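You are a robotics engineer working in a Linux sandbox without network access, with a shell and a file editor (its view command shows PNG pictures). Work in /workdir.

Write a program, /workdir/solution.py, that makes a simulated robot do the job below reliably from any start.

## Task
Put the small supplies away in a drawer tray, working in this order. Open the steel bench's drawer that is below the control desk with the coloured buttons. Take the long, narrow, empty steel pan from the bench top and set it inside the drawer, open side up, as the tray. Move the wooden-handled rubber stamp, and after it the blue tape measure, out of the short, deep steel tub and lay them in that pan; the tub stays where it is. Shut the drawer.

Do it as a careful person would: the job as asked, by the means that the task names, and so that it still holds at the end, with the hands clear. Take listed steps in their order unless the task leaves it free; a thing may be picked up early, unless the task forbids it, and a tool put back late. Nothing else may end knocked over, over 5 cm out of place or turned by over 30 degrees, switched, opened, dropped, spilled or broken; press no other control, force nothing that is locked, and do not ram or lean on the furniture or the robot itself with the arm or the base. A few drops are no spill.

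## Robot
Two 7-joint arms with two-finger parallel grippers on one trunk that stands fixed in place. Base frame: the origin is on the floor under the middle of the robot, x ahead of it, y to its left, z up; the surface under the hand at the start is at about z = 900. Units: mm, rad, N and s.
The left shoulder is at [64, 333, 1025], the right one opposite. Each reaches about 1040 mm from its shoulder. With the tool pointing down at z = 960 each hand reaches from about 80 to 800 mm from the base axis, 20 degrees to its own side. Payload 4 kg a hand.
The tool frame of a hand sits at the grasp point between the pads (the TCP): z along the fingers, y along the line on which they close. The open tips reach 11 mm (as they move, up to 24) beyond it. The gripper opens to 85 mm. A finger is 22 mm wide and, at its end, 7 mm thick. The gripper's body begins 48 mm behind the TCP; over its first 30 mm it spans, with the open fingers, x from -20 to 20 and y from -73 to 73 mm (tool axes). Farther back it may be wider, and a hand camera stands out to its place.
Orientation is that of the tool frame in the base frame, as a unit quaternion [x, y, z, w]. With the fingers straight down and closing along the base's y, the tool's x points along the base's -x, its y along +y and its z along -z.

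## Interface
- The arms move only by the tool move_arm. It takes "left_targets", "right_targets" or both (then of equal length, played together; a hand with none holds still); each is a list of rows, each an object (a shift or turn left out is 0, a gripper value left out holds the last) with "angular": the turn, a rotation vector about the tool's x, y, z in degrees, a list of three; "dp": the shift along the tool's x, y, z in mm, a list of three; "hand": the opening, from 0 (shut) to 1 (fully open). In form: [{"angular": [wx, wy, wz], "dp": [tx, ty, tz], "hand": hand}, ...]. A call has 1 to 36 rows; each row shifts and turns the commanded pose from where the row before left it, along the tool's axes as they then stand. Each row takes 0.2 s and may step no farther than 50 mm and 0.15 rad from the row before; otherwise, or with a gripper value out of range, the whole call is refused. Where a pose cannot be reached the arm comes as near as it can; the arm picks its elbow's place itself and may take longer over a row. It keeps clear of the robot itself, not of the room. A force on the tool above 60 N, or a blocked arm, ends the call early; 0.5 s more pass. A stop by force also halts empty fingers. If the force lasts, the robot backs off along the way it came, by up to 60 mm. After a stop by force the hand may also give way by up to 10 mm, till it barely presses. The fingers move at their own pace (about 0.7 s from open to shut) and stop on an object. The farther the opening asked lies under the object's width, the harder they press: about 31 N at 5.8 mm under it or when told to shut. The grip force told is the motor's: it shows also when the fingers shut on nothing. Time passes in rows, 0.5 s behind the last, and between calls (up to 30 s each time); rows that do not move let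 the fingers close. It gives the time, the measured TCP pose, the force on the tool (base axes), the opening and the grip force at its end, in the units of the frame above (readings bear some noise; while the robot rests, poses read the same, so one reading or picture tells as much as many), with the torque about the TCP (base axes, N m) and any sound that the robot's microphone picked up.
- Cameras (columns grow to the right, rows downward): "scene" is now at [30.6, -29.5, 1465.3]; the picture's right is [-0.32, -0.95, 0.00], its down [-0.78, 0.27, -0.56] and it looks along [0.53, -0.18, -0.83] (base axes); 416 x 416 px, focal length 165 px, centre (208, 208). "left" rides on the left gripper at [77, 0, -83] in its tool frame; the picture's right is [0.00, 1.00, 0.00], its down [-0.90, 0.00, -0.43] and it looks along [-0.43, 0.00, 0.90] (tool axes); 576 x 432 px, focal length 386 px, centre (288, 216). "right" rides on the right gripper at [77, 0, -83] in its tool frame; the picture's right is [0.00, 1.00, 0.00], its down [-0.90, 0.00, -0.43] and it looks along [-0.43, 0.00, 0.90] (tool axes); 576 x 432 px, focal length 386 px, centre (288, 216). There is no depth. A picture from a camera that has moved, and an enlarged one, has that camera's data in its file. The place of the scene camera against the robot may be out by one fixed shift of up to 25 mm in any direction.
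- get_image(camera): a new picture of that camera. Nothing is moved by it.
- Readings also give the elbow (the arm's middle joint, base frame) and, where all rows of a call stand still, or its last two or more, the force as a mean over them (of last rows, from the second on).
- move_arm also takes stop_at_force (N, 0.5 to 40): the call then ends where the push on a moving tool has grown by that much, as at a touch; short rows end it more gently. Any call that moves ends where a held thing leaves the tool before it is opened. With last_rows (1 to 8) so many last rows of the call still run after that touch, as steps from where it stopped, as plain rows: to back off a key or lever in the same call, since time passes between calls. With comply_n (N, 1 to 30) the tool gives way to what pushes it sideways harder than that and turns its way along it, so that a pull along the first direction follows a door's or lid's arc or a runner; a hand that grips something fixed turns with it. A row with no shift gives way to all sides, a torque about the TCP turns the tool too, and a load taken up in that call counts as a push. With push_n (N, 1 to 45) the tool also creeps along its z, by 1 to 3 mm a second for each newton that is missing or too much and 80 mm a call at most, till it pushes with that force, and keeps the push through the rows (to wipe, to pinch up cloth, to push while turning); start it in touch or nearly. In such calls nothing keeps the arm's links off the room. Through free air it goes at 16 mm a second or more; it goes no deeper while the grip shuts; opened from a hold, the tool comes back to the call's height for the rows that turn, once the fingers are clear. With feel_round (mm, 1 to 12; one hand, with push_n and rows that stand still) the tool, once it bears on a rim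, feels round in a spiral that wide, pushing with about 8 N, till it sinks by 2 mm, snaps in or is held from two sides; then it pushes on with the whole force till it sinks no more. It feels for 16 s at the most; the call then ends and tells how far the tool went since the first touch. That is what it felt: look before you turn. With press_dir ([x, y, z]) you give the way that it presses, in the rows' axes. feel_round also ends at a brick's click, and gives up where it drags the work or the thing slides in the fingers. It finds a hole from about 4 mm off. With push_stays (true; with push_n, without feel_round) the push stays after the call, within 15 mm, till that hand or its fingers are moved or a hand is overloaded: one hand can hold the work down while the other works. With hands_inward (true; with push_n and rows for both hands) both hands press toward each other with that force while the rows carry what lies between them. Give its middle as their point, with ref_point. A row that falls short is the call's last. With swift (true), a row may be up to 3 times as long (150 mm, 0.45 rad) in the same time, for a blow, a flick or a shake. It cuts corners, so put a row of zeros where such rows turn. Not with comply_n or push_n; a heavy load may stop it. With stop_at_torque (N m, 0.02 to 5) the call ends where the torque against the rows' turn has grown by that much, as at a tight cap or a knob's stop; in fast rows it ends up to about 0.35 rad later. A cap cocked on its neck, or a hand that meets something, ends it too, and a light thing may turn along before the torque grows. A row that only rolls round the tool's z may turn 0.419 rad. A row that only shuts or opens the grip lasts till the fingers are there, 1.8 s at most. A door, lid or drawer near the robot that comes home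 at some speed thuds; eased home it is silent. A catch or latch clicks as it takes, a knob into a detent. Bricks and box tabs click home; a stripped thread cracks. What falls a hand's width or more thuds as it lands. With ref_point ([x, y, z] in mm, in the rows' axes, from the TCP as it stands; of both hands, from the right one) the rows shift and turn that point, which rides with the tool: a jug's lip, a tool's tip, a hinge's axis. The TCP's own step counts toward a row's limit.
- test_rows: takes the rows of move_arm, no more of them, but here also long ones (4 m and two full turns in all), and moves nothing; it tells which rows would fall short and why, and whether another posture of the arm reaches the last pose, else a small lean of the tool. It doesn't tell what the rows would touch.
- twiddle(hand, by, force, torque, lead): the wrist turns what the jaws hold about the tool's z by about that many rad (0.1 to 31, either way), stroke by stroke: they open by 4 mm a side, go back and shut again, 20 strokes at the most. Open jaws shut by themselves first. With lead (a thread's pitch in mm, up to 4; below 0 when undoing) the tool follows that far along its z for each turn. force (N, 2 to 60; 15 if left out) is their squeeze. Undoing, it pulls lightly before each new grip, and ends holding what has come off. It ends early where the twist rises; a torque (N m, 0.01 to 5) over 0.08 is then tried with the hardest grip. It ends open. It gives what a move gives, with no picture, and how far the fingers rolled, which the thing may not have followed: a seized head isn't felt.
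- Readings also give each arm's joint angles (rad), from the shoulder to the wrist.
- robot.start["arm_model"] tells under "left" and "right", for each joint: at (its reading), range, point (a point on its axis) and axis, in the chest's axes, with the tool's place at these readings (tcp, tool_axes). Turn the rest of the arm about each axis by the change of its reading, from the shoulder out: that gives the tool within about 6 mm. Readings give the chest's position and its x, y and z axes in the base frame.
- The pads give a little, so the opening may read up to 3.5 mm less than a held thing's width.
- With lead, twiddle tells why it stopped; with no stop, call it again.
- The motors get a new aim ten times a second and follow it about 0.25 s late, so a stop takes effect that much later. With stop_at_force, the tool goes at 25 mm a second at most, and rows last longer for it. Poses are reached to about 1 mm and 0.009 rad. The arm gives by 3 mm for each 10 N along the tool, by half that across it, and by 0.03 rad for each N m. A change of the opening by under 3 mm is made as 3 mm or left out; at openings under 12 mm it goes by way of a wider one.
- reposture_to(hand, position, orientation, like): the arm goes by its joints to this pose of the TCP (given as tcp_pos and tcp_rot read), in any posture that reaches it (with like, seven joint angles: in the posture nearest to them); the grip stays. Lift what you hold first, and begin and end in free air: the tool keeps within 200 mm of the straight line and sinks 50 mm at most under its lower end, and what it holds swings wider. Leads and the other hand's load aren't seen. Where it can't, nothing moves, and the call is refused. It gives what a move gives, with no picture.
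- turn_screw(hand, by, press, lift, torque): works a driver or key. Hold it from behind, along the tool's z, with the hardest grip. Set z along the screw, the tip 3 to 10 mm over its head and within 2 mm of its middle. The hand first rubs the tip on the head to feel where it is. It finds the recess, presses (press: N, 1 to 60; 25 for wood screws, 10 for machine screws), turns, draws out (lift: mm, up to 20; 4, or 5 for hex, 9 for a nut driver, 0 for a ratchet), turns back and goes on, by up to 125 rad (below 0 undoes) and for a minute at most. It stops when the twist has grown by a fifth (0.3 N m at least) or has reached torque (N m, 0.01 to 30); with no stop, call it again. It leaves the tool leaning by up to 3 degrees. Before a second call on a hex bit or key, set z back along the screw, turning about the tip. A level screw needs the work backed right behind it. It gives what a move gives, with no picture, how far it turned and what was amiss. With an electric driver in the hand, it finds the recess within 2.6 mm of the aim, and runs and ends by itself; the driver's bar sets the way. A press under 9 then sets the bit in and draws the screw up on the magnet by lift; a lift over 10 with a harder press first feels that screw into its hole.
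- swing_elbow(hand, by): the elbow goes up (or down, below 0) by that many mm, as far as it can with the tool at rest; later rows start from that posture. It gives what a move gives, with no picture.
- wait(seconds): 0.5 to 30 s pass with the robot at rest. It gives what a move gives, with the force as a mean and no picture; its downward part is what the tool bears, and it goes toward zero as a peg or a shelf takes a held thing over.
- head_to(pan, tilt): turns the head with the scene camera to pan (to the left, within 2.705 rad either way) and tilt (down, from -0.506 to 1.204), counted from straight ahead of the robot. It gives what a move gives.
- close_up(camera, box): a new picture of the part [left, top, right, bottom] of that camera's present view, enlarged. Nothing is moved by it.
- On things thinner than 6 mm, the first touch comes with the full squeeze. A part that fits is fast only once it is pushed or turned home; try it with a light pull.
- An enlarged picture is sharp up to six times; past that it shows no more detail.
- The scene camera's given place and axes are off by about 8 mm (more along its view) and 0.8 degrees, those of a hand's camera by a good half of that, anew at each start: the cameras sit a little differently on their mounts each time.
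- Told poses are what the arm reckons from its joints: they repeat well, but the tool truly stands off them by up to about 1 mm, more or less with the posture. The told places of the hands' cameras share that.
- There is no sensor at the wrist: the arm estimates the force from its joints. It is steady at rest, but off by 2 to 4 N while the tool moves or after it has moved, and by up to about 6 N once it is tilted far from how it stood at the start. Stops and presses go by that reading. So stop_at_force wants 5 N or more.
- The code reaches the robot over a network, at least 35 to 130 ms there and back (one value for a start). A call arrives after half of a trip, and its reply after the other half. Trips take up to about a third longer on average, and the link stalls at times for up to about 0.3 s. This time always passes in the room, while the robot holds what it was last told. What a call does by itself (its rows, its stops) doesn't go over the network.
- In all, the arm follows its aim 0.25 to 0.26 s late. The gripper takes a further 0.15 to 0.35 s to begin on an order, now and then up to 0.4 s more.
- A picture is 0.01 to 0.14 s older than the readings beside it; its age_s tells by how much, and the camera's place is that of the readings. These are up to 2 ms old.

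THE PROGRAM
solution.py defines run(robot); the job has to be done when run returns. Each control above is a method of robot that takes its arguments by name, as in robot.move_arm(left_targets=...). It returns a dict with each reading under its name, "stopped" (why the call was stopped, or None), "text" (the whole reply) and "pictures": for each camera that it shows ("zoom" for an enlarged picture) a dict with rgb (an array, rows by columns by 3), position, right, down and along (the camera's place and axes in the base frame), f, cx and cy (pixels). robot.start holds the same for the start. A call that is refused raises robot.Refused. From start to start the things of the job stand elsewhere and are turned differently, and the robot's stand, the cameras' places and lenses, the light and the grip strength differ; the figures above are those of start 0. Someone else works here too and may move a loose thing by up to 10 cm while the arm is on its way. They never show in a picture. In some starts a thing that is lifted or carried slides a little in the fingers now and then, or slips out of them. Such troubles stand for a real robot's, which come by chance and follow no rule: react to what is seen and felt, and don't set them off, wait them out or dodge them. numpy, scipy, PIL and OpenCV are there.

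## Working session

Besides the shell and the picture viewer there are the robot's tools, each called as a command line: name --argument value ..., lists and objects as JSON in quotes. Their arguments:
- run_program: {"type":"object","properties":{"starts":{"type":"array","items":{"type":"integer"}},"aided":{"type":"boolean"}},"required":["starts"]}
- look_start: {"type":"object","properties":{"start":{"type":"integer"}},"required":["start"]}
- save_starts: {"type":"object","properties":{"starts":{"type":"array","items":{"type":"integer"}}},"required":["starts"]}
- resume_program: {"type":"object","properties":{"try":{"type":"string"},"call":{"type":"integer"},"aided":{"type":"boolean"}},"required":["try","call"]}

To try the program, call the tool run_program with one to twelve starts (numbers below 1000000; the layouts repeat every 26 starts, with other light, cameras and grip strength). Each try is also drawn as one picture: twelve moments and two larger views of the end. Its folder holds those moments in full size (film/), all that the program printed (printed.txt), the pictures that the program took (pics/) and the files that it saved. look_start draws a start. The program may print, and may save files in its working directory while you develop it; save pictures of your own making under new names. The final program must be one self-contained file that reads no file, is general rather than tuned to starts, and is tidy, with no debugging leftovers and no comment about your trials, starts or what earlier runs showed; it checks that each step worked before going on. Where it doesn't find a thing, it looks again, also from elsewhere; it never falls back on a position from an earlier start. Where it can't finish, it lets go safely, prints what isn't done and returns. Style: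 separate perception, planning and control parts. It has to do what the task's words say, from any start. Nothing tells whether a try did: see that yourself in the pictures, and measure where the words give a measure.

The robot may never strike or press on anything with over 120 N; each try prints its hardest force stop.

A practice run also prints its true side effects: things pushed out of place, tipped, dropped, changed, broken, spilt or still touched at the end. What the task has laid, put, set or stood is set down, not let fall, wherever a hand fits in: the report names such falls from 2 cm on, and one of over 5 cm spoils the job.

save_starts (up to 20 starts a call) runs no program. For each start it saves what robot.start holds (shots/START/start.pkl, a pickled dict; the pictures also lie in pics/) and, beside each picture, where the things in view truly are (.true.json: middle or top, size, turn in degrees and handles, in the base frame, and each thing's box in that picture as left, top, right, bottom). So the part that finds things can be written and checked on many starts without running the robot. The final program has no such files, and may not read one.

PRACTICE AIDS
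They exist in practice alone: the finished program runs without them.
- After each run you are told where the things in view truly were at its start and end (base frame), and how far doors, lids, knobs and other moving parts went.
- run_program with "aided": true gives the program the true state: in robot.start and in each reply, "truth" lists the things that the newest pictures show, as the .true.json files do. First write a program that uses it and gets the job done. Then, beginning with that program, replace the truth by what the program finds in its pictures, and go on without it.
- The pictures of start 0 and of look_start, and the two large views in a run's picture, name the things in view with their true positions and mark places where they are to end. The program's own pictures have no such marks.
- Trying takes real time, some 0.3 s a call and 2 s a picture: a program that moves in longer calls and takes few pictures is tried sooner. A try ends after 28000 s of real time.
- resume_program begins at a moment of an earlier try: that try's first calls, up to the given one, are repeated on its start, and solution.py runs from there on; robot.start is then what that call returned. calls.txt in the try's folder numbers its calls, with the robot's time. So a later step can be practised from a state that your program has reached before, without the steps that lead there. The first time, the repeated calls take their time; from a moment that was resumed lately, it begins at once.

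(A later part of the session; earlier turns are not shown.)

```bash
cd /workdir && cat dev/p2_planning.py
```

```text
# ======================================================================================
# Planning
# ======================================================================================

FAR = 60.0              # clearances beyond this do not matter
LINK_RADIUS = 48.0
SHOULDER, ELBOW, WRIST, FLANGE = 1, 3, 5, 6
WRIST_BEHIND_TCP = 309.5
PARKED = np.array([-1.22, -0.15, 0.0, 1.5, 0.0, 1.79, 0.0])
TILTS = (0.0, -0.25, 0.25, -0.45, 0.45, -0.6, 0.6, -0.75, 0.75)
OTHER = {'left': 'right', 'right': 'left'}


# ---- What stands in the way: each solid is a function that gives the distance of points from it

def block(frame, *bounds):
    low, high = np.reshape(bounds, (3, 2)).T

    def distance(points):
        over = np.abs(to_local(frame, points) - (low + high) / 2) - (high - low) / 2
        return np.linalg.norm(np.maximum(over, 0), axis=-1) + np.minimum(over.max(axis=-1), 0)
    return distance


def from_segment(points, first, last):
    share = ((points - first) * (last - first)).sum(axis=-1) / np.square(last - first).sum(axis=-1)
    return np.linalg.norm(points - first - np.clip(share, 0, 1)[..., None] * (last - first), axis=-1)


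def rod(first, last, radius):
    return lambda points: from_segment(points, np.asarray(first, float), np.asarray(last, float)) - radius


def shell(vessel, frame):
    profile = np.array([(1, vessel.height - 3), (vessel.flange - 1, vessel.height - 1), (vessel.floor_inset, 3), (150, 3)])

    def distance(points):
        local = to_local(frame, points)
        section = np.stack([vessel.inset(local), local[..., 2]], -1)
        return np.min([from_segment(section, a, b) for a, b in zip(profile, profile[1:])], axis=0) - 1
    return distance


def solid(thing, frame):
    if isinstance(thing, Vessel):
        return shell(thing, frame)
    parts = [block(frame, *np.column_stack([corners.min(axis=0), corners.max(axis=0)]).ravel())
             for corners, kind in thing.parts if kind != LABEL]
    return lambda points: np.min([part(points) for part in parts], axis=0)


@dataclass
class Scene:
    """What is known of the room: the bench's frame, how far the drawer is out, and where the things are."""
    bench: np.ndarray = None
    opening: float = 0.0
    places: dict = field(default_factory=dict)
    rolls: list = field(default_factory=list)

    def drawer(self, opening=None):
        """The drawer's frame; it is the bench's frame when the drawer is shut."""
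        return self.bench @ pose(place=(self.opening if opening is None else opening) * Y)

    def widest_opening(self):
        """How far the drawer can come out before its runners end or its front nears the robot."""
        slab, front = block(np.eye(4), *SLAB), np.linspace(-1, 1, 60)[:, None] * FRONT_HALF_WIDTH * X
        front = front + [0, FRONT_OUTSIDE, SLAB[5] - 10]
        free = [d for d in np.arange(0, DRAWER_TRAVEL - 45) if slab(to_base(self.drawer(d), front)).min() > 7]
        return float(np.argmax(np.diff([*free, np.inf]) > 1)) if free else 0.0

    def supports(self, centre, reach):
        """A grid of spots round the centre on which a small thing could rest: in the vessels, the drawer or on the bench."""
        marks = np.arange(-reach, reach + 1, 6.0)
        spots = np.array([(centre[0] + x, centre[1] + y, 0) for x, y in product(marks, marks)])
        x, y, _ = to_local(self.bench, spots).T
        in_drawer = (np.abs(x) < DRAWER_HALF_WIDTH) & (y > BENCH_EDGE - 70) & (y < self.opening + FRONT_INSIDE)
        for a, b, _ in self.rolls:
            in_drawer &= np.hypot(x - a, y - self.opening - b) > ROLL_RADIUS
        spots = np.vstack([spots[(y < BENCH_EDGE) & (y > DESK[3])] + BENCH_Z * UP, spots[in_drawer] + DRAWER_FLOOR * UP])
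        for vessel in {PAN, TUB} & set(self.places):
            local = to_local(self.places[vessel], spots)
            spots[(vessel.inset(local) > vessel.floor_inset) & (np.abs(local[:, 2]) < 10), 2] += vessel.floor_thickness
        return spots

    def pan_is_stowed(self):
        """Whether the pan stands on the drawer's floor, where it can be filled from above."""
        rim = to_local(self.bench, to_base(self.places[PAN], PAN.ring(PAN.flange, PAN.height)))
        return rim[:, 2].max() < DRAWER_FLOOR + PAN.height + 10 and rim[:, 1].min() > BENCH_EDGE - 25

    def is_in_pan(self, supply):
        local = to_local(self.places[PAN], to_base(self.places[supply], supply.corners))
        return PAN.inset(local.mean(axis=0)) > PAN.floor_inset and local[:, 2].min() < 25

    def furniture(self):
        if self.bench is None:
            return [lambda points: np.minimum(points[..., 2] - 1060, 800 - np.linalg.norm(points[..., :2], axis=-1))]
        return [block(self.bench, BENCH_RIGHT_END, 2000, -1500, BENCH_EDGE, BENCH_UNDERSIDE, BENCH_Z),
                block(self.bench, *DESK), block(self.bench, *CASE), block(self.bench, *CASE_FLAPS),
                block(self.bench, 330, 2000, -1500, BENCH_EDGE - 20, BENCH_Z, BENCH_Z + 90)]

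    def drawer_solids(self):
        if self.bench is None:
            return []
        frame, half = self.drawer(), DRAWER_HALF_WIDTH
        handle = to_base(frame, [(-90, FRONT_OUTSIDE, BAR_Z), (-90, 0, BAR_Z), (90, 0, BAR_Z), (90, FRONT_OUTSIDE, BAR_Z)])
        return [block(frame, -FRONT_HALF_WIDTH, FRONT_HALF_WIDTH, FRONT_INSIDE, FRONT_OUTSIDE, 715, FRONT_TOP),
                block(frame, -half, half, -560, FRONT_INSIDE, 715, DRAWER_FLOOR),
                block(frame, half, half + 15, -560, FRONT_INSIDE, 715, FRONT_TOP),
                block(frame, -half - 15, -half, -560, FRONT_INSIDE, 715, FRONT_TOP),
                *(rod(first, last, BAR_THICKNESS / 2) for first, last in zip(handle, handle[1:])),
                *(block(frame, x - ROLL_RADIUS, x + ROLL_RADIUS, y - ROLL_RADIUS, y + ROLL_RADIUS, 715, top)
                  for x, y, top in self.rolls)]

    def solids(self, without=None):
        """All that is in the way, but for one thing or, given DRAWER, the drawer with what is in it."""
        things = [solid(thing, frame) for thing, frame in self.places.items()
                  if thing is not without and not (without is DRAWER and frame[2, 3] < BENCH_UNDERSIDE)]
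        return self.furniture() + things + ([] if without is DRAWER else self.drawer_solids())

    def solids_on_routes(self):
        """The same with a layer on the bench as high as its loose things, wherever they may be by now."""
        if self.bench is None:
            return self.solids()
        return self.solids() + [block(self.bench, BENCH_RIGHT_END, 2000, -1500, BENCH_EDGE - 30, BENCH_Z, BENCH_Z + 82)]


def clearance(solids, points, radii):
    """The least gap between each set of balls (... x balls x 3) and the solids."""
    return np.minimum(np.min([(distance(points) - radii).min(axis=-1) for distance in solids], axis=0), FAR)


@cache
def hand_balls(opening, spacing):
    """Balls (x, y, z, radius) in the tool frame that cover the hand; those of the fingers are points on their skin."""
    half, tip = opening / 2, fingertip(opening)
    skin = [(half, tip - 30), (half, tip), (half + 7, tip), (half + 12, tip - 6), (half + 12, tip - 35),
            (half + 31, tip - 41), (half + 35, tip - 49), (62 + 7 * opening / WIDEST, -76)]
    marks = np.vstack([resample(skin, spacing)[0], skin[1:]])
    balls = [(across * (11 if z > tip - 37 else 14), way * y, z, 0)
             for (y, z), across, way in product(marks, (-1, 0, 1) if spacing < 10 else (-1, 1), (-1, 1))]
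    balls += [(0, y, -72, 24) for y in (-44, -22, 0, 22, 44)] + [(0, 0, z, 42) for z in (-110, -135, -160)]
    balls += [(83, y, -99, 21) for y in (-11, 11)] + [(55, 0, -105, 18), (-40, 0, -92, 17), (-40, 0, -110, 17)]
    return np.array(balls + [(62, y, -142, 27) for y in (-25, 0, 25)], float)


def load_balls(thing, hold):
    """Points on a held thing (hold is its pose in the tool frame), but for those near what it stands on."""
    if isinstance(thing, Vessel):
        rings = thing.ring(0, thing.height), thing.ring(thing.flange, thing.height - 8), thing.ring(thing.floor_inset - 3, 12)
        points = np.vstack([resample(ring, 22)[0] for ring in rings])
    else:
        points = thing.corners[::2]
    return np.column_stack([to_base(hold, points), np.zeros(len(points))])


def placed(balls, tools):
    """The balls' middles for each of these tool poses."""
    return balls[..., :3] @ np.swapaxes(tools[..., :3, :3], -1, -2) + tools[..., None, :3, 3]


# ---- The arms

class Kinematics:
    """Forward and inverse kinematics of one arm, for many postures at once."""

    def __init__(self, start, side):
        model = start['arm_model'][side]
        chest, axes = np.array(start['chest position']), np.array(start['chest axes'])
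        self.at = np.array(model['at'])
        self.low, self.high = np.array(model['range']).T
        self.points = chest + np.array(model['point']) @ axes
        self.axes = np.array([unit(axis) for axis in np.array(model['axis']) @ axes])
        self.tool = pose(Rotation.from_matrix((np.array(model['tool_axes']) @ axes).T).as_matrix(),
                         chest + np.array(model['tcp']) @ axes)
        self.skews = np.array([np.cross(np.eye(3), axis) for axis in self.axes])

    def forward(self, postures):
        """Tool poses, joint points and joint axes of these postures."""
        angles = np.atleast_2d(postures) - self.at
        frames = np.tile(np.eye(4), (len(angles), 1, 1))
        points, axes = np.empty((2, len(angles), 7, 3))
        for joint, skew in enumerate(self.skews):
            rot, angle = frames[:, :3, :3], angles[:, joint, None, None]
            points[:, joint], axes[:, joint] = rot @ self.points[joint] + frames[:, :3, 3], rot @ self.axes[joint]
            frames[:, :3, :3] = rot @ (np.eye(3) + np.sin(angle) * skew + (1 - np.cos(angle)) * (skew @ skew))
            frames[:, :3, 3] = points[:, joint] - frames[:, :3, :3] @ self.points[joint]
        return frames @ self.tool, points, axes

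    def solve(self, postures, tools, rounds, margin):
        """Damped least squares from these postures to these tool poses; also tells which of them arrived."""
        low, high = self.low + margin, self.high - margin
        for step in range(rounds + 1):
            now, points, axes = self.forward(postures)
            spin = Rotation.from_matrix(tools[..., :3, :3] @ now[:, :3, :3].transpose(0, 2, 1)).as_rotvec()
            error = np.hstack([(tools[..., :3, 3] - now[:, :3, 3]) / 300, spin])
            size = np.linalg.norm(error, axis=1)
            if step == rounds or size.max() < 1e-3:
                return postures, size < 4e-3
            slopes = np.concatenate([np.cross(axes, now[:, None, :3, 3] - points) / 300, axes], axis=2)
            for _ in range(2):
                gram = slopes.transpose(0, 2, 1) @ slopes + (1e-4 + 0.05 * size[:, None, None] ** 2) * np.eye(6)
                change = (slopes @ np.linalg.solve(gram, error[..., None]))[..., 0]
                stuck = ((postures <= low) & (change < 0)) | ((postures >= high) & (change > 0))
                if not stuck.any():
                    break
                slopes = slopes * ~stuck[..., None]
            change *= np.minimum(1, 0.5 / np.maximum(np.abs(change).max(axis=1, keepdims=True), 1e-9))
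            postures = np.clip(postures + change, low, high)

    def leeway(self, postures):
        return np.minimum(postures - self.low, self.high - postures).min(axis=-1)

    def stretch(self, tools):
        """Distance from the shoulder to the wrist for these tool poses."""
        return np.linalg.norm(tools[..., :3, 3] - WRIST_BEHIND_TCP * tools[..., :3, 2] - self.points[SHOULDER], axis=-1)

    def clearance(self, postures, solids, balls):
        """The least gap of the links and of these balls on the tool from the solids and from the upper arm."""
        tools, joints, _ = self.forward(postures)
        links = [np.linspace(joints[:, a], joints[:, b], count, axis=1)[:, skip:]
                 for a, b, count, skip in ((SHOULDER, ELBOW, 7, 3), (ELBOW, WRIST, 6, 1), (WRIST, FLANGE, 4, 1))]
        least = clearance(solids, np.hstack(links), LINK_RADIUS)
        upper_arm = rod(joints[:, None, SHOULDER], joints[:, None, ELBOW], LINK_RADIUS)
        return np.minimum(least, clearance([*solids, upper_arm], placed(balls, tools), balls[..., 3]))


@dataclass
class Stroke:
    """Tool poses to pass through in straight moves. The hand holds something from `grip` to `release`."""
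    poses: list
    cost: float
    opening: float = WIDEST
    width: float = 0.0
    grip: int = 0
    release: int = 0
    hold: np.ndarray = None
    load: np.ndarray = None

    @property
    def parting(self):
        """The opening with which the hand lets go."""
        return min(self.width + 20, self.opening)


@dataclass
class Plan:
    side: str
    stroke: Stroke
    posture: np.ndarray
    cost: float


class Planner:
    """Picks the arm, the posture and the stroke for a step, and finds routes between postures."""
    LEAST_GAP = 1.5

    def __init__(self, start, scene):
        self.arms = {side: Kinematics(start, side) for side in SIDES}
        self.scene = scene
        self.random = np.random.default_rng(0)

    def body(self, side, other_posture=PARKED):
        """The robot's own solids as one arm meets them."""
        tools, joints, _ = self.arms[OTHER[side]].forward(other_posture)
        chain = [joints[0, SHOULDER], joints[0, ELBOW], joints[0, WRIST], tools[0, :3, 3]]
        return [block(np.eye(4), *SLAB), rod((0, 0, 700), (0, 0, 1400), 35), rod((0, 0, 1420), (10, 0, 1480), 75),
                *(rod(arm.points[SHOULDER] - 300 * UP, arm.points[SHOULDER], 52) for arm in self.arms.values()),
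                *(rod(first, last, radius) for first, last, radius in zip(chain, chain[1:], (55, 55, 75)))]

    def roomy(self, holds, thing):
        """Those holds on a thing, as it lies, that leave room for the hand."""
        frame, solids = self.scene.places[thing], self.scene.solids(thing if isinstance(thing, Supply) else None)
        return [hold for hold in holds
                if clearance(solids, placed(balls := hand_balls(hold[1], 6), frame @ hold[0]), balls[:, 3]) >= self.LEAST_GAP]

    def hand_gap(self, stroke, handled, step):
        """The least gap that the hand and its load keep along a stroke, tried at steps of this length."""
        poses, around, others = np.array(stroke.poses), self.scene.solids(), self.scene.solids(handled)
        slab = [block(np.eye(4), *SLAB)]

        def least(first, last, solids, balls):
            legs = (between(poses[i:i + 1], poses[i + 1:i + 2], step, step / 150)[:, 0] for i in range(first, last))
            return clearance(solids + slab, placed(balls, np.vstack([poses[first:first + 1], *legs])), balls[:, 3]).min()

        empty = hand_balls(stroke.opening, 6)
        if stroke.release == 0:
            return least(0, len(poses) - 1, around, empty)
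        gaps = [least(0, stroke.grip, others if isinstance(handled, Supply) else around, empty) if stroke.grip else FAR,
< truncated 15 characters > least(stroke.release, len(poses) - 1, others, hand_balls(stroke.parting, 6))]
        if min(gaps) >= self.LEAST_GAP:
            gaps.append(least(stroke.grip, stroke.release, others, hand_balls(stroke.width, 12)))
            if stroke.load is not None:
                gaps.append(least(stroke.grip, stroke.release, others, stroke.load))
        return min(gaps)

    def follow(self, side, strokes, seeds):
        """Runs the arm through each stroke from its seed posture: the first postures, and what each costs."""
        arm, poses = self.arms[side], np.array([stroke.poses for stroke in strokes])
        solids = self.scene.furniture() + self.body(side)
        firsts, fine = arm.solve(seeds, poses[:, 0], 30, 0.1)
        costs, alive = np.full(len(seeds), np.inf), np.nonzero(fine)[0]
        now, leeway, gaps = firsts[alive], arm.leeway(firsts), np.full(len(seeds), FAR)
        balls = hand_balls(WIDEST, 100)[-14:]
        for leg in range(poses.shape[1]):
            for tools in between(poses[:, max(leg - 1, 0)], poses[:, leg], 45, 0.16):
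                if len(alive) == 0:
                    return firsts, costs
                before = now
                now, fine = arm.solve(now, tools[alive], 5, 0.02)
                leeway[alive] = np.minimum(leeway[alive], arm.leeway(now))
                gaps[alive] = np.minimum(gaps[alive], arm.clearance(now, solids, balls) + 10)
                fine &= (gaps[alive] > 12) & (leeway[alive] > 0.05) & (np.abs(now - before).max(axis=1) < 0.6)
                now, alive = now[fine], alive[fine]
        costs[alive] = 8 * np.maximum(0.35 - leeway[alive], 0) + 0.03 * np.maximum(45 - gaps[alive], 0)
        return firsts, costs

    def plans(self, strokes, postures, handled=None):
        """Ways to make one of the strokes, cheapest first."""
        queue = []
        for side in SIDES if strokes else ():
            stretch = self.arms[side].stretch(np.array([stroke.poses for stroke in strokes]))
            strain = 0.03 * (np.maximum(stretch.max(axis=1) - 690, 0) + np.maximum(340 - stretch.min(axis=1), 0))
            change = 0.12 * np.abs(postures[OTHER[side]] - PARKED).sum()
            queue += [(stroke.cost + strain[i] + change, side, stroke) for i, stroke in enumerate(strokes)
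                      if stretch[i].min() > 262 and stretch[i].max() < 729]
        queue.sort(key=lambda item: item[0])
        found, gaps, batches = [], {}, 0
        while queue and not (found and (batches >= 3 or min(plan.cost for plan in found) < queue[0][0] + 0.6)):
            batch = []
            while queue and len(batch) < 20:
                cost, side, stroke = queue.pop(0)
                if id(stroke) not in gaps:
                    rough = self.hand_gap(stroke, handled, 1000)
                    gaps[id(stroke)] = rough if rough < self.LEAST_GAP else self.hand_gap(stroke, handled, 12)
                if gaps[id(stroke)] >= self.LEAST_GAP:
                    batch.append((cost + 0.3 * max(9 - gaps[id(stroke)], 0), side, stroke))
            for side in SIDES:
                found += self.postured([item for item in batch if item[1] == side], postures[side])
            batches += bool(found)
        return sorted(found, key=lambda plan: plan.cost)

    def postured(self, items, posture):
        """The best posture in which to begin each of these strokes of one arm."""
        if not items:
            return []
        side, count = items[0][1], 14
        seeds = self.random.uniform([-3, -1.2, -3, 0.4, -3, -2, -3], [3, 1.2, 3, 2.2, 3, 2, 3], (len(items), count, 7))
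        seeds[:, 1:count // 2] = 0.6 * posture + 0.4 * seeds[:, 1:count // 2]
        seeds[:, 0] = posture
        strokes = [stroke for _, _, stroke in items for _ in range(count)]
        firsts, costs = self.follow(side, strokes, seeds.reshape(-1, 7))
        costs = (costs + 0.12 * np.abs(firsts - posture).sum(axis=1)).reshape(-1, count)
        return [Plan(side, stroke, firsts[i * count + costs[i].argmin()], cost + costs[i].min())
                for i, (cost, _, stroke) in enumerate(items) if np.isfinite(costs[i].min())]

    def route(self, side, postures, goal, balls):
        """Postures that lead to the goal in straight joint moves, clear of everything; None if none are found."""
        arm, start = self.arms[side], postures[side]
        solids = self.scene.solids_on_routes() + self.body(side, postures[OTHER[side]])
        ends = np.array([start, goal])
        end_tools, end_gaps = arm.forward(ends)[0], np.minimum(arm.clearance(ends, solids, balls), 12) - 2

        def free(path):
            away = np.linalg.norm(arm.forward(path)[0][:, None, :3, 3] - end_tools[:, :3, 3], axis=-1)
            return arm.clearance(path, solids, balls) >= np.minimum((end_gaps + 0.2 * away).min(axis=1), 35)

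        raised = [arm.solve(ends, np.array([shifted(tool, rise * UP) for tool in end_tools]), 12, 0.05)[0]
                  for rise in (70, 160)]
        mixes = np.linspace(start, goal, 160) + self.random.normal(size=(160, 7)) * np.tile([[0.25], [0.6]], (80, 1))
        nodes = np.clip(np.vstack([*raised, PARKED, mixes]), arm.low + 0.05, arm.high - 0.05)
        nodes = np.vstack([ends, nodes[free(nodes)]])
        lengths, passed = np.linalg.norm(nodes[:, None] - nodes, axis=-1) ** 1.1 + 0.5, set()
        for _ in range(150):
            before, path = dijkstra(lengths, indices=1, return_predecessors=True)[1], [0]
            while path[-1] > 1 or len(path) == 1:
                path.append(before[path[-1]])
            if path[-1] < 0:
                break
            for a, b in set(zip(path, path[1:])) - passed:
                if not free(np.linspace(nodes[a], nodes[b], int(np.abs(nodes[a] - nodes[b]).max() / 0.05) + 2)).all():
                    lengths[a, b] = lengths[b, a] = np.inf
                    break
                passed.add((a, b))
            else:
                return nodes[path]
        return None


# ---- Strokes

def headings(count):
    return [turn(UP, 2 * np.pi * i / count) for i in range(count)]


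def look_strokes(spot, distance, spread=1.0, apart_from=()):
    """Poses in which a hand's camera looks down on a spot, the steeper the better, and away from earlier views."""
    strokes = []
    for lean, around in [(0, np.eye(3)), *product((0.22 * spread, 0.44 * spread), headings(8))]:
        along = around @ turn(Y, lean) @ -UP
        for heading, nearer in product(headings(8), (1.0, 0.8)):
            place = spot - nearer * distance * along
            if all(np.linalg.norm(place - other) > 0.3 * distance for other in apart_from):
                rot = tool_axes(along, heading @ Y) @ CAMERA_AXES
                strokes.append(Stroke([pose(rot, place - rot @ CAMERA_PLACE)], 4 * lean + 5 * (1 - nearer)))
    return strokes


def slide_strokes(scene, target):
    """Takes the drawer's handle from above and in front, and slides the drawer to the target or part of the way."""
    strokes, drawer, whole = [], scene.drawer(), target - scene.opening
    for short, tilt, swivel, offset, flip in product((0, 25, 60, abs(whole) / 2), (0.35, 0.55, 0.72, 0.9, 1.1),
                                                     (0, -0.35, 0.35), (0, -40, 40), (1, -1)):
        if short and short > abs(whole) - 20:
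            continue
        closing = turn(X, -tilt) @ Y
        pointing = turn(closing, swivel) @ turn(X, -tilt) @ -UP
        grasp = drawer @ pose(tool_axes(pointing, flip * closing), np.array([offset, 0, BAR_Z]) - 4 * pointing)
        end = shifted(grasp, (whole - np.sign(whole) * short) * drawer[:3, 1])
        cost = 1.5 * abs(tilt - 0.6) + 1.5 * abs(swivel) + abs(offset) / 100 + short / 14
        strokes.append(Stroke([backed(grasp, 65), grasp, end, backed(end, 65)], cost, 34.0, BAR_THICKNESS, 1, 2))
    return strokes


def pan_holds():
    """Tool poses in the pan's frame, astride its wall and leaning with it, so that the pan hangs level."""
    holds = []
    for quarter, swivel, flip in product(range(4), (0, -0.25, 0.25, -0.5, 0.5), (1, -1)):
        around = turn(UP, quarter * np.pi / 2)
        closing = turn(Y, 0.32) @ X
        pointing = turn(closing, swivel) @ turn(Y, 0.32) @ -UP
        rim = np.array([(PAN.width if quarter % 2 else PAN.length) / 2 - 7, 0, PAN.height])
        tool = pose(around) @ pose(tool_axes(pointing, flip * closing), rim + 30 * (turn(Y, 0.32) @ -UP))
        holds.append((tool, 50.0, 13.0, 2 * abs(swivel) + 0.5 * (quarter % 2)))
    return holds


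def supply_holds(supply, frame):
    """Tool poses in a supply's frame, with the opening to come with, the width that is gripped and a cost."""
    holds, up = [], frame[2, :3]
    heights = supply.corners @ up
    for deepest, closing, width, most_rise in supply.grips:
        if abs(closing @ up) > 0.4 or heights.max() - deepest @ up > 40:
            continue
        down = -unit(up - closing * (closing @ up))
        for tilt, rise, flip in product(TILTS, np.linspace(0, most_rise, 4), (1, -1)):
            tip_drop = fingertip(width) * np.cos(tilt) + 11 * abs(np.sin(tilt)) + (width / 2 + 10) * abs(closing @ up)
            lift = max(heights.min() + 5 + tip_drop - deepest @ up, 0) + rise
            tool = pose(tool_axes(turn(closing, tilt) @ down, flip * closing), deepest - lift * down)
            camera_low = tool[:3, 0] @ up < -0.1
            cost = 1.5 * abs(tilt) + 0.06 * rise + 0.8 * camera_low
            holds += [(tool, min(width + play, WIDEST), width, cost + 0.08 * (16 - play)) for play in (16, 8)]
    return holds


def carried(start, goal, level, spin):
    """Poses of a thing that is lifted to a level, carried and turned by `spin` about the vertical, and lowered."""
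    path = []
    for share in np.linspace(0, 1, 4):
        place = (1 - share) * start[:3, 3] + share * goal[:3, 3]
        rot = turn(UP, (share - 1) * spin) @ goal[:3, :3] if share else start[:3, :3]
        path.append(pose(rot, (place[0], place[1], max(level, place[2] + 10))))
    return [start, *path, goal]


def spin_between(start, goal):
    """The turn about the vertical that brings one pose nearest to another."""
    change = goal[:3, :3] @ start[:3, :3].T
    return np.arctan2(change[1, 0] - change[0, 1], change[0, 0] + change[1, 1])


def carry_strokes(thing, start, holds, goals, levels):
    """Strokes that take a thing from the start and set it down at one of the goals."""
    strokes, foot = [], start[2, 3] - thing.bottom(start)
    paths = [(np.array(carried(start, goal, level + foot, spin)), goal_cost + level_cost + 0.35 * abs(spin))
             for (goal, goal_cost), (level, level_cost) in product(goals, levels)
             for spin in spin_between(start, goal) + np.array([0, 2, -2]) * np.pi if abs(spin) < 3.7]
    for tool, opening, width, hold_cost in holds:
        hold = np.linalg.inv(tool)
        load = load_balls(thing, hold)
        load = load[to_base(start @ tool, load[:, :3])[:, 2] > thing.bottom(start) + 10]
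        for path, cost in paths:
            poses = list(path @ tool)
            away = [backed(poses[-1], 45), shifted(backed(poses[-1], 45), 50 * UP)]
            lead = [shifted(backed(poses[0], 55), 40 * UP), backed(poses[0], 55)]
            strokes.append(Stroke(lead + poses + away, hold_cost + cost, opening, width, len(lead),
                                  len(lead) + len(poses) - 1, hold, load))
    return strokes


def pan_goals(scene):
    """Poses of the pan on the drawer's floor, lengthwise along the front and in the longest free stretch."""
    spare, goals = scene.opening + FRONT_INSIDE - BENCH_EDGE - PAN.width, []
    for behind_front, depth_cost in {min(spare / 2, 30): 0, max(spare - 18, spare / 2): 0.6}.items():
        y = FRONT_INSIDE - behind_front - PAN.width / 2
        taken = sorted([(-DRAWER_HALF_WIDTH,) * 2, (DRAWER_HALF_WIDTH,) * 2,
                        *((a - ROLL_RADIUS, a + ROLL_RADIUS) for a, b, _ in scene.rolls
                          if abs(b - y) < PAN.width / 2 + ROLL_RADIUS + 10)])
        first, last = max(((a[1], b[0]) for a, b in zip(taken, taken[1:])), key=lambda span: span[1] - span[0])
        slack = max(last - first - PAN.length, 0) / 2
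        goals += [(scene.drawer() @ upright((first + last) / 2 + share * slack, y, DRAWER_FLOOR, yaw), depth_cost + abs(share))
                  for share, yaw in product((0, -0.45, 0.45), (0, np.pi))]
    return goals


def handier_pan_places(scene):
    """Poses of the pan on the bench, near the robot and with room round them, the handiest first."""
    rim, solids, places = resample(PAN.ring(0, PAN.height), 20)[0], scene.solids(PAN), []
    for x, y, yaw in product(range(-330, 1, 55), (-120, -165), np.arange(6) * np.pi / 6):
        frame = scene.bench @ upright(x, y, BENCH_Z, yaw)
        on_bench = to_local(scene.bench, to_base(frame, rim))[:, 1].max() < BENCH_EDGE
        if on_bench and clearance(solids, to_base(frame, rim), 0) > 45:
            places.append((frame, abs(np.sin(yaw)) + abs(np.linalg.norm(frame[:2, 3]) - 640) / 120))
    return sorted(places, key=lambda place: place[1])


def supply_goals(scene, supply, frame):
    """Poses of a supply at either end of the pan's floor, resting on the side that it has downward now."""
    pan = scene.places[PAN]
    rest = max(supply.rests, key=lambda rest: rest[2] @ frame[2, :3])
    goals = []
    for along, heading in product((-52, 52), headings(8)):
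        x, y, z = to_base(pan, (along, 0, PAN.floor_thickness))
        goals.append((supply.resting(turn(UP, yaw_of(pan)) @ heading @ rest, x, y, z), 0.6 * abs(heading[0, 0] * heading[0, 1])))
    return goals


def pan_plans(planner, postures):
    """Plans that take the pan into the drawer or, failing that, to a place from which there is such a plan."""
    scene = planner.scene
    start, levels = scene.places[PAN], [(BENCH_Z + 35, 0), (BENCH_Z + TUB.height + 18, 1.2)]

    def plans(frame, goals):
        scene.places[PAN] = frame
        found = planner.plans(carry_strokes(PAN, frame, planner.roomy(pan_holds(), PAN), goals, levels), postures, PAN)
        scene.places[PAN] = start
        return found

    direct = plans(start, pan_goals(scene))
    if direct and direct[0].cost < 7:
        return direct
    for place, _ in handier_pan_places(scene)[:30]:
        onward = plans(place, pan_goals(scene))
        if onward and onward[0].cost < (direct[0].cost - 2 if direct else np.inf):
            if first := plans(start, [(place, 0), (place @ upright(0, 0, 0, np.pi), 0)]):
                return first
    return direct


def supply_plans(planner, postures, supply):
    scene = planner.scene
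    start = scene.places[supply]
    holds = planner.roomy(supply_holds(supply, start), supply)
    level = BENCH_Z + TUB.height + 10 if start[2, 3] > BENCH_UNDERSIDE else DRAWER_FLOOR + PAN.height + 20
    return planner.plans(carry_strokes(supply, start, holds, supply_goals(scene, supply, start), [(level, 0)]), postures, supply)
```

```bash
cd /workdir && cat dev/p3_control.py dev/p4_job.py dev/dbg.py
```

```text
# ======================================================================================
# Control
# ======================================================================================

class Arms:
    """The robot's calls and readings in terms of tool poses, postures and pictures."""

    def __init__(self, robot, kinematics):
        self.robot, self.kinematics, self.state = robot, kinematics, dict(robot.start)
        self.aims = {side: self.tool(side) for side in SIDES}
        self.mounts = {side: find_mount([robot.start['pictures'][side]], self.width(side)) for side in SIDES}

    def call(self, name, **arguments):
        try:
            reply = getattr(self.robot, name)(**arguments)
        except self.robot.Refused as refusal:
            raise Trouble(f'the robot refused {name}: {refusal}') from refusal
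        self.state.update(reply)
        return reply

    def tool(self, side):
        return pose(Rotation.from_quat(self.state[f'{side}_tcp_rot']).as_matrix(), self.state[f'{side}_tcp_pos'])

    def width(self, side):
        return self.state[f'{side}_gripper_width']

    def force(self, side):
        return np.array(self.state[f'{side}_force'], float)

    def postures(self):
        return {side: np.array(self.state[f'{side}_joint angles'], float) for side in SIDES}

    def rows(self, side, targets, step):
        """Rows that lead from the hand's last aim through the targets in straight moves, and the poses they reach."""
        poses = [self.aims[side]]
        for target in targets:
            poses += list(between(poses[-1][None], target[None], step, min(step / 250, 0.14))[:, 0])
        changes = np.linalg.inv(poses[:-1]) @ poses[1:]
        turns = np.degrees(Rotation.from_matrix(changes[:, :3, :3]).as_rotvec())
        return [{'dp': change[:3, 3].tolist(), 'angular': angles.tolist()} for change, angles in zip(changes, turns)], poses[1:]

    def can_reach(self, side, targets):
        rows = self.rows(side, targets, 1000)[0]
        if len(rows) > 36:
            return self.can_reach(side, targets[:-1])
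        return not any('fall short' in key for key in self.robot.test_rows(**{f'{side}_targets': rows}))

    def move(self, side, *targets, step=30, **guards):
        """Moves the hand through the targets, `step` mm a row; tells whether it got there without a stop."""
        rows, poses = self.rows(side, targets, step)
        for first in range(0, len(rows), 36):
            reply = self.call('move_arm', **{f'{side}_targets': rows[first:first + 36]}, **guards)
            stopped = reply['stopped'] or any('out of reach' in key for key in reply)
            self.aims[side] = self.tool(side) if stopped or 'comply_n' in guards else poses[first:first + 36][-1]
            if stopped:
                return False
        return True

    def grip(self, side, opening):
        """Sets the fingers and gives the opening that they come to."""
        if opening == 0 or abs(opening - self.width(side)) > 2:
            self.call('move_arm', **{f'{side}_targets': [{'hand': opening / WIDEST}]})
        return self.width(side)

    def travel(self, side, route):
        """Takes the arm through these postures in short straight joint moves."""
        for first, last in zip(route, route[1:]):
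            for posture in np.linspace(first, last, int(np.abs(last - first).max() / 0.7) + 2)[1:]:
                tool = self.kinematics[side].forward(posture)[0][0]
                reply = self.call('reposture_to', hand=side, position=tool[:3, 3].tolist(), like=posture.tolist(),
                                  orientation=Rotation.from_matrix(tool[:3, :3]).as_quat().tolist())
                strayed = reply['stopped'] or np.abs(self.postures()[side] - posture).max() > 0.25
                self.aims[side] = self.tool(side) if strayed else tool
                if strayed:
                    raise Trouble(f'the {side} arm did not get through')

    def hand_picture(self, side):
        shot = self.call('get_image', camera=side)['pictures'][side]
        told = np.column_stack([shot['right'], shot['down'], shot['along']])
        tool = pose(Rotation.from_matrix(told @ CAMERA_AXES).as_matrix(), self.tool(side)[:3, 3])
        place, axes = self.mounts[side]
        return Picture(shot, to_base(tool, place), axes @ tool[:3, :3].T, tool, self.width(side))

    def head_picture(self, direction=None):
        """A picture from the head, turned to (pan, tilt) first if these are given."""
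        if direction is not None:
            self.call('head_to', pan=float(direction[0]), tilt=float(np.clip(direction[1], -0.5, 1.2)))
        return Picture(self.call('get_image', camera='scene')['pictures']['scene'])

    def head_close_up(self, view, pixel, size):
        corner = np.clip(np.asarray(pixel) - size / 2, 0, view.size - size).astype(int)
        box = [*corner.tolist(), *(corner + size).tolist()]
        return Picture(self.call('close_up', camera='scene', box=box)['pictures']['zoom'])


# ======================================================================================
# The job
# ======================================================================================

class Mover:
    """Brings the arms to where a step begins; only one arm is out at a time."""

    def __init__(self, robot, scene):
        self.scene, self.planner = scene, Planner(robot.start, scene)
        self.arms = Arms(robot, self.planner.arms)

    def go(self, side, posture):
        postures = self.arms.postures()
        if np.abs(postures[side] - posture).max() > 0.004:
            route = self.planner.route(side, postures, posture, hand_balls(round(self.arms.width(side)), 14))
            if route is None:
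                raise Trouble(f'there is no free route for the {side} arm')
            self.arms.travel(side, route)

    def park(self, *sides):
        for side in sides:
            if np.abs(self.arms.postures()[side] - PARKED).max() > 0.15:
                self.go(side, PARKED)

    def begin(self, plans):
        """Goes to the beginning of the first plan that the robot confirms, and gives that plan."""
        reason = 'it is out of reach or hemmed in'
        for plan in plans[:5]:
            side, stroke = plan.side, plan.stroke
            try:
                self.park(OTHER[side])
                self.arms.grip(side, min(stroke.opening, self.arms.width(side)))
                self.go(side, plan.posture)
            except Trouble as trouble:
                reason = trouble
                continue
            if len(stroke.poses) == 1 or self.arms.can_reach(side, stroke.poses[1:]):
                self.arms.grip(side, stroke.opening)
                return plan
        raise Trouble(reason)

    def look(self, spot, distance, spread=1.0, earlier=()):
        """A hand camera's picture from above a spot, taken from another place than the earlier pictures."""
        strokes = look_strokes(spot, distance, spread, [picture.place for picture in earlier])
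        return self.arms.hand_picture(self.begin(self.planner.plans(strokes, self.arms.postures())).side)


class Surveyor:
    """Looks for things and keeps the scene up to date."""
    SURE_OUTLINE, SURE_SUPPLY = 0.42, 0.42

    def __init__(self, mover):
        self.mover, self.arms, self.scene = mover, mover.arms, mover.scene

    def rough_bench(self):
        """The bench's frame from the head's view of the control desk."""
        pan, tilt = self.arms.state['head pan, tilt']
        for direction in (None, (pan, 0.7), (pan + 0.9, 0.7), (pan - 0.9, 0.7)):
            view = self.arms.head_picture(direction)
            for pixel, _ in blobs(view, 'yellow', 15, 110)[:4]:
                if (frame := find_desk(self.arms.head_close_up(view, pixel, 150))) is not None:
                    return frame
            self.mover.park(*SIDES)
        raise Trouble('the control desk was not found')

    def find_bench(self):
        rough = self.scene.bench = self.rough_bench()
        self.glimpse(TUB, PAN)
        pictures = []
        for along in (-90, 90, 0):
            spot = to_base(self.scene.bench, (along, 30, BAR_Z + 40))
            pictures.append(self.mover.look(spot, 330, 0.4))
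            sighting = find_outline(pictures, bench_outline(), rough, 90, 0.14)
            if sighting.score > self.SURE_OUTLINE:
                self.scene.bench = sighting.frame
                if len(pictures) > 1:
                    return
        raise Trouble("the drawer's handle was not found")

    def find_drawer(self):
        """Measures how far the drawer is out, and finds the rolls of tape that lie in it."""
        scene, pictures = self.scene, []
        for along in (0, -80, 80):
            spot = to_base(scene.drawer(), (along, -100 if scene.opening > 150 else 30, BAR_Z))
            pictures.append(self.mover.look(spot, 370, 0.4))

            def on_runners(places):
                return np.abs(to_local(scene.bench, places)[..., 0]) < 6

            sighting = find_outline(pictures[-1:], handle_outline(), scene.drawer(), 120, 0, on_runners)
            if sighting.score > self.SURE_OUTLINE:
                scene.opening = to_local(scene.bench, sighting.frame[:3, 3])[1]
                return pictures[-1]
        raise Trouble("the drawer's handle was not found")

    def find_rolls(self, picture):
        scene, drawer = self.scene, self.scene.drawer()

        def free_floor(places):
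            x, y, _ = np.moveaxis(to_local(drawer, places), -1, 0)
            free = (np.abs(x) < DRAWER_HALF_WIDTH - 50) & (y < FRONT_INSIDE - 50) & (y > BENCH_EDGE - scene.opening - 20)
            return free & np.all([np.hypot(x - a, y - b) > 90 for a, b, _ in scene.rolls] or [free], axis=0)

        scene.rolls = []
        for height in ROLL_HEIGHTS:
            guess = drawer @ upright(0, -200, DRAWER_FLOOR)
            sighting = find_outline([picture], roll_outline(height), guess, 240, 0, free_floor)
            if sighting.score > 0.35:
                scene.rolls.append((*to_local(drawer, sighting.frame[:3, 3])[:2], DRAWER_FLOOR + height))

    def fit_vessel(self, pictures, vessel, spot, reach):
        """The best fit of a vessel's rim near a spot, standing on the bench or, the pan, in the open drawer."""
        scene, others = self.scene, [frame for thing, frame in self.scene.places.items() if thing in {PAN, TUB} - {vessel}]
        fits = [Sighting(np.eye(4), 0.0)]
        for level, side in ((BENCH_Z, -1), (DRAWER_FLOOR, 1)):
            def allowed(places):
                out = to_local(scene.bench, places)[..., 1] - BENCH_EDGE
                apart = [np.linalg.norm(places - frame[:3, 3], axis=-1) > 140 for frame in others]
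                return np.all([side * out > -20, out < scene.opening, out > -480, *apart], axis=0)

            if side * (to_local(scene.bench, spot)[1] - BENCH_EDGE) > -reach / 2 and (
                    side < 0 or vessel is PAN and scene.opening > 100):
                fits.append(find_outline(pictures, rim_outline(vessel), upright(*spot[:2], level), reach, np.pi / 2, allowed))
        return max(fits, key=lambda fit: fit.score)

    def glimpse(self, *vessels):
        """Notes where the head's camera takes these vessels to be."""
        self.mover.park(*SIDES)
        middle = to_base(self.scene.bench, (-40, -170, BENCH_Z))
        view = self.arms.head_picture((np.arctan2(middle[1], middle[0]), 0.75))
        picture = self.arms.head_close_up(view, view.project(middle), 170)
        for vessel in vessels:
            self.scene.places[vessel] = self.fit_vessel([picture], vessel, middle, 440).frame

    def likely_spots(self, vessel):
        yield self.scene.places[vessel][:3, 3]
        self.glimpse(vessel)
        yield self.scene.places.pop(vessel)[:3, 3]
        yield from self.all_spots()

    def all_spots(self):
        """Spots that cover the open drawer and the front of the bench."""
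        scene = self.scene
        yield to_base(scene.bench, (0, max(scene.opening / 2 - 45, 0), DRAWER_FLOOR))
        yield from to_base(scene.bench, [(x, y, BENCH_Z) for y in (-120, -280) for x in (200, -20, -260)])

    def find_vessel(self, vessel):
        """Finds a vessel with a hand's camera, and gives the picture that shows it whole."""
        for spot in self.likely_spots(vessel):
            for reach in (170, 40):
                try:
                    picture = self.mover.look(spot + vessel.height * UP, 310)
                except Trouble:
                    break
                sighting = self.fit_vessel([picture], vessel, spot, reach)
                if sighting.score < 0.75 * self.SURE_OUTLINE:
                    break
                spot, rim = sighting.frame[:3, 3], resample(vessel.ring(0, vessel.height), 10)[0]
                if sighting.score > self.SURE_OUTLINE and picture.shows(to_base(sighting.frame, rim)).mean() > 0.7:
                    self.scene.places[vessel] = sighting.frame
                    return picture
        raise Trouble(f'the {vessel.name} was not found')

    def find_supply(self, supply, vessels):
        """Looks for a supply in these vessels, then in the drawer and on the bench."""
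        scene = self.scene
        scene.places.pop(supply, None)
        for where in (*vessels, *self.all_spots()):
            try:
                if isinstance(where, Vessel):
                    first, spot = self.find_vessel(where), scene.places[where][:3, 3]
                else:
                    first, spot = self.mover.look(where + 40 * UP, 330), where
                sighting = find_supply([first], supply, scene.supports(spot, 120 if isinstance(where, Vessel) else 220))
                if sighting.score < 0.7 * self.SURE_SUPPLY:
                    continue
                middle = supply.middle(sighting.frame)
                second = self.mover.look(middle, 270, 0.6, [first])
            except Trouble:
                continue
            sighting = find_supply([first, second], supply, scene.supports(middle, 60))
            if sighting.score < self.SURE_SUPPLY:
                sighting = find_supply([second], supply, scene.supports(middle, 130))
            if sighting.score > self.SURE_SUPPLY:
                scene.places[supply] = sighting.frame
                return
        raise Trouble(f'the {supply.name} was not found')

    def is_still_there(self, side, thing):
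        """Whether a new picture from the hand that is on its way to a thing shows it where it was."""
        picture, frame = self.arms.hand_picture(side), self.scene.places[thing]
        if isinstance(thing, Vessel):
            sighting = find_outline([picture], rim_outline(thing), frame, 105, 0.3)
        else:
            sighting = follow_supply([picture], thing, frame)
        return sighting.score > 0.4 and gap(sighting.frame, frame)[0] < 7


class Job:
    """The steps of the job; each is tried again from a fresh look until a picture shows that it is done."""
    TRIES = 6

    def __init__(self, robot):
        self.scene = Scene()
        self.mover = Mover(robot, self.scene)
        self.arms, self.planner, self.surveyor = self.mover.arms, self.mover.planner, Surveyor(self.mover)

    def until(self, done, look, act):
        reason = 'it did not stay as it was left'
        for _ in range(self.TRIES):
            if done():
                return
            try:
                act()
            except Trouble as trouble:
                reason = trouble
                print(f'Trying again, as {trouble}.')
            look()
        if not done():
            raise Trouble(reason)

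    # ---- The drawer

    def open_drawer(self):
        scene = self.scene
        self.surveyor.find_bench()
        widest = scene.widest_opening()
        enough = max(min(widest - 8, 270), PAN.width + BENCH_EDGE - FRONT_INSIDE + 12)

        def look():
            picture = self.surveyor.find_drawer()
            if scene.opening > enough:
                self.surveyor.find_rolls(picture)

        self.until(lambda: scene.opening > enough, look, lambda: self.slide_drawer(widest))

    def shut_drawer(self):
        self.until(lambda: self.scene.opening < 6, self.surveyor.find_drawer, lambda: self.slide_drawer(0))
        for thing in (PAN, STAMP, TAPE):
            self.scene.places.pop(thing)

    def slide_drawer(self, target):
        scene, arms = self.scene, self.arms
        plan = self.mover.begin(self.planner.plans(slide_strokes(scene, target), arms.postures(), DRAWER))
        side, (hover, grasp, end, _) = plan.side, plan.stroke.poses
        outward, before = scene.bench[:3, 1], scene.opening

        def opening():
            return before + (arms.tool(side) - grasp)[:3, 3] @ outward

        def slide(distance, **how):
            return arms.move(side, shifted(arms.aims[side], distance * outward), **how)

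        try:
            if not arms.move(side, grasp, stop_at_force=12) or abs(arms.grip(side, 0) - BAR_THICKNESS) > 4:
                raise Trouble('the handle was missed')
            goal = before + (end - grasp)[:3, 3] @ outward
            way = np.sign(goal - before)
            going = abs(goal - before) < 25 or slide(goal - before - 20 * way, step=15, comply_n=8)
            if going and goal > 1:
                slide(goal - opening() + 0.2 * max(-way * arms.force(side) @ outward, 0) * way, step=5)
            elif going:
                limit = min(abs(arms.force(side) @ outward) + 14, 48)
                going = slide(8 - opening(), step=4) and slide(-9, step=1)
                while going and opening() > -6 and arms.force(side) @ outward < limit:
                    going = slide(-4, step=1)
            scene.opening = max(opening(), 0)
        finally:
            if np.linalg.norm(arms.force(side)) > 6:
                arms.move(side, shifted(arms.aims[side], 0.15 * arms.force(side)), step=3)
            arms.grip(side, plan.stroke.parting)
            arms.move(side, backed(arms.aims[side], 65), step=15)

    # ---- The pan and the supplies

    def set_pan(self):
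        self.surveyor.find_vessel(TUB)
        self.surveyor.find_vessel(PAN)
        self.until(self.scene.pan_is_stowed, lambda: self.surveyor.find_vessel(PAN),
                   lambda: self.carry(PAN, pan_plans(self.planner, self.arms.postures())))

    def stow(self, supply):
        def look():
            in_drawer = self.scene.places[supply][2, 3] < BENCH_UNDERSIDE
            self.surveyor.find_supply(supply, (PAN, TUB) if in_drawer else (TUB, PAN))

        self.surveyor.find_supply(supply, (TUB,))
        self.until(lambda: self.scene.is_in_pan(supply), look,
                   lambda: self.carry(supply, supply_plans(self.planner, self.arms.postures(), supply)))

    def carry(self, thing, plans):
        """Picks a thing up, carries it and sets it down; if the way is blocked, it is put back."""
        plan = self.mover.begin(plans)
        arms, side, stroke = self.arms, plan.side, plan.stroke
        lead, path, away = np.split(np.array(stroke.poses), [stroke.grip, stroke.release + 1])
        self.pick(side, thing, stroke)
        passed = 0
        while passed < len(path) - 2 and arms.move(side, path[passed + 1], step=20 if passed else 12):
            passed += 1
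        arrived = passed == len(path) - 2 and self.set_down(side, path[-1])
        if arms.width(side) < stroke.width / 3:
            self.scene.places[thing] = arms.tool(side) @ stroke.hold
            arms.move(side, shifted(arms.aims[side], max(path[1][2, 3] - arms.aims[side][2, 3], 0) * UP))
            raise Trouble(f'the {thing.name} slipped out')
        if not arrived:
            arms.move(side, *path[max(passed, 1):0:-1], step=15)
            self.set_down(side, path[0])
            self.let_go(side, stroke.parting, *lead[::-1])
            raise Trouble(f'the way of the {thing.name} was blocked')
        self.scene.places[thing] = path[-1] @ stroke.hold
        self.let_go(side, stroke.parting, *away)

    def pick(self, side, thing, stroke):
        arms, poses = self.arms, stroke.poses
        for index in range(1, stroke.grip + 1):
            if not self.surveyor.is_still_there(side, thing):
                reason = f'the {thing.name} is not where it was'
            elif not arms.move(side, poses[index], stop_at_force=9) and gap(arms.tool(side), poses[index])[0] > 5:
                reason = f'the hand met something on its way to the {thing.name}'
            elif index == stroke.grip and abs(arms.grip(side, 0) - stroke.width) > 6:
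                reason = f'the grip missed the {thing.name}'
            else:
                continue
            self.let_go(side, stroke.opening, *poses[index - 1::-1])
            raise Trouble(reason)

    def set_down(self, side, goal):
        """Lowers the load till it bears, and tells whether that was near the goal's height."""
        def height():
            return self.arms.tool(side)[2, 3] - goal[2, 3]

        for force in (7, 12):
            if height() > 4:
                self.arms.move(side, shifted(goal, -8 * UP), stop_at_force=force)
        return height() < 35

    def let_go(self, side, opening, *way_out):
        self.arms.grip(side, opening)
        self.arms.move(side, *way_out, step=15)


def run(robot):
    job = Job(robot)
    steps = [('open the drawer', job.open_drawer), ('set the pan in the drawer', job.set_pan),
             ('lay the stamp in the pan', lambda: job.stow(STAMP)),
             ('lay the tape measure in the pan', lambda: job.stow(TAPE)), ('shut the drawer', job.shut_drawer)]
    try:
        while steps:
            steps[0][1]()
            steps.pop(0)
    except Trouble as trouble:
        print(f'Stopped, as {trouble}. Not done: {", ".join(name for name, _ in steps)}.')
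    try:
        job.mover.park(*SIDES)
    except Trouble as trouble:
        print(f'The arms are not parked, as {trouble}.')


# ---------------- development logging (not part of the final file)
import pickle as _pk, time as _tm, traceback as _tb
_LOG=open('log.txt','w'); _T={}; _N=[0]; _J=[None]; _T0=_tm.time()
def _log(*a):
    t=_J[0].state.get('t',0) if _J[0] else 0
    print(f'[{t:6.1f} #{_N[0]}]',*a,file=_LOG,flush=True)
def _r(v,n=1): return np.round(np.asarray(v,float),n).tolist()
_call=Arms.call
def call(self,name,**k):
    _J[0]=self
    if not _T:
        for t in self.state.get('truth') or []: _T[t['name']]=t
    try: r=_call(self,name,**k)
    except Trouble as e:
        _log(name,'REFUSED',e); raise
    _N[0]+=1
    for t in r.get('truth') or []: _T[t['name']]=t
    if name=='move_arm':
        s='left' if 'left_targets' in k else 'right'; rows=k[s+'_targets']
        _log('  move',s,len(rows),rows[0].get('hand',''),{a:b for a,b in k.items() if 'targets' not in a},'tcp',r[s+'_tcp_pos'],'F',r[s+'_force'],'w',r[s+'_gripper_width'],(r['stopped'] or '')[:90],[f'{a}: {b}' for a,b in r.items() if 'reach' in a or 'sound' in a or 'hear' in a] or '')
    if name=='reposture_to':
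        s=k['hand']; d=np.abs(np.array(r[s+'_joint angles'])-k['like']).max()
        if d>0.22 or r['stopped']: _log('  reposture',s,_r(k['like'],2),r[s+'_joint angles'],r['stopped'])
    return r
Arms.call=call
_PN=[0]
def _keep(fn):
    def w(self,*a,**k):
        p=fn(self,*a,**k); p.n=_PN[0]; _PN[0]+=1
        cv2.imwrite(f'p{p.n:02d}.jpg',p.rgb[...,::-1],[1,97])
        _pk.dump(dict(place=p.place,axes=p.axes,f=p.focal,centre=p.centre,clear=np.packbits(p.clear),truth=dict(_T),state={a:b for a,b in self.state.items() if a not in('pictures','truth','text')}),open(f'p{p.n:02d}.pkl','wb'))
        return p
    return w
for _n in('hand_picture','head_picture','head_close_up'): setattr(Arms,_n,_keep(getattr(Arms,_n)))
_NAMES={'pan':'small steel pan','tub':'scrap tub','stamp':'rubber stamp','tape measure':'tape measure'}
def _err(name,f,mid,per):
    t=_T.get(_NAMES[name])
    if not t: return ''
    return f"err {_r(mid-t['centre'])} yaw {(np.degrees(yaw_of(f))-t['yaw']+per/2)%per-per/2:.1f} tilt {np.degrees(np.arccos(np.clip(f[2,2],-1,1))):.0f}/{t['tilt']}"
_CALLS=[]
def _rec(kind,pics,*a):
    _CALLS.append((kind,[p.n for p in pics],*a)); _pk.dump(_CALLS,open('fits.pkl','wb'))
_fo=find_outline
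def find_outline(pics,outline,guess,reach,swing,allowed=None):
    t=_tm.process_time(); r=_fo(pics,outline,guess,reach,swing,allowed); z=outline[0][0][2]
    name={63:'pan',78:'tub',790:'handle' if len(outline)==2 else 'bench'}.get(z,'roll'); e=''
    if name in _NAMES: e=_err(name,r.frame,to_base(r.frame,(0,0,z/2+1)),180)
    elif name!='roll' and 'stationery drawer' in _T:
        d=_T['stationery drawer']; n=unit(d['axis']); f=upright(*d['handles'][0][:2],0,np.arctan2(n[1],n[0])-np.pi/2)
        e=f"err {_r(to_local(f,r.frame[:3,3])[:2])} yaw {np.degrees((yaw_of(r.frame)-yaw_of(f)+np.pi)%(2*np.pi)-np.pi):.2f} now {d['now']}"
    _rec(name,pics,guess,reach,swing,r.frame,r.score)
    _log('outline',name,[p.n for p in pics],f'score {r.score:.2f}',_r(r.frame[:3,3]),e,f'{_tm.process_time()-t:.1f}s'); return r
find_outline=find_outline
_fs,_fl,_IN=find_supply,follow_supply,[0]
def find_supply(pics,sup,spots):
    t=_tm.process_time(); _IN[0]=1; r=_fs(pics,sup,spots); _IN[0]=0; _rec(sup.name,pics,spots.astype(np.float32),r.frame,r.score)
    _log('find',sup.name,[p.n for p in pics],f'score {r.score:.2f}',_r(sup.middle(r.frame)),_err(sup.name,r.frame,sup.middle(r.frame),180),f'{_tm.process_time()-t:.1f}s'); return r
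def follow_supply(pics,sup,frame):
    r=_fl(pics,sup,frame)
    if not _IN[0]:
        _rec('follow '+sup.name,pics,frame,r.frame,r.score); _log('follow',sup.name,[p.n for p in pics],f'score {r.score:.2f}',_r(r.frame[:3,3]-frame[:3,3]),_err(sup.name,r.frame,sup.middle(r.frame),180))
    return r
_fd=find_desk
def find_desk(p):
    r=_fd(p); _log('desk',p.n,None if r is None else (_r(r[:2,3]),round(np.degrees(yaw_of(r)),1))); return r
_pl=Planner.plans
def plans(self,strokes,postures,handled=None):
    t=_tm.process_time(); r=_pl(self,strokes,postures,handled)
    if r:
        p=r[0]; s=p.stroke; g=s.poses[s.grip]
        _log('plans',getattr(handled,'name',handled),len(strokes),len(r),p.side,f'cost {p.cost:.2f} ({s.cost:.2f})',_r(p.posture,2),'grip',_r(g[:3,3],0),f'tilt {np.degrees(np.arccos(-g[2,2])):.0f} w {s.width}','end',_r(s.poses[s.release][:3,3],0),f'gap {self.hand_gap(s,handled,12):.1f}',f'{_tm.process_time()-t:.1f}s')
    else: _log('plans',getattr(handled,'name',handled),len(strokes),'NONE',f'{_tm.process_time()-t:.1f}s')
    return r
Planner.plans=plans
_ro=Planner.route
def route(self,*a):
    t=_tm.process_time(); r=_ro(self,*a)
    if r is None or len(r)>2: _log('route',a[0],None if r is None else len(r),f'{_tm.process_time()-t:.1f}s')
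    return r
Planner.route=route
_cr=Arms.can_reach
def can_reach(self,*a):
    r=_cr(self,*a); _N[0]+=1
    if not r: _log('test_rows: falls short')
    return r
Arms.can_reach=can_reach
_print=print
def print(*a,**k):
    if 'file' not in k: _log('PRINT',*a)
    _print(*a,**k)
_run=run
def run(robot):
    try: _run(robot)
    except Exception:
        _log(_tb.format_exc()); raise
    finally: _print(f'wall {_tm.time()-_T0:.0f}s cpu {_tm.process_time():.0f}s pics {_PN[0]}')
```

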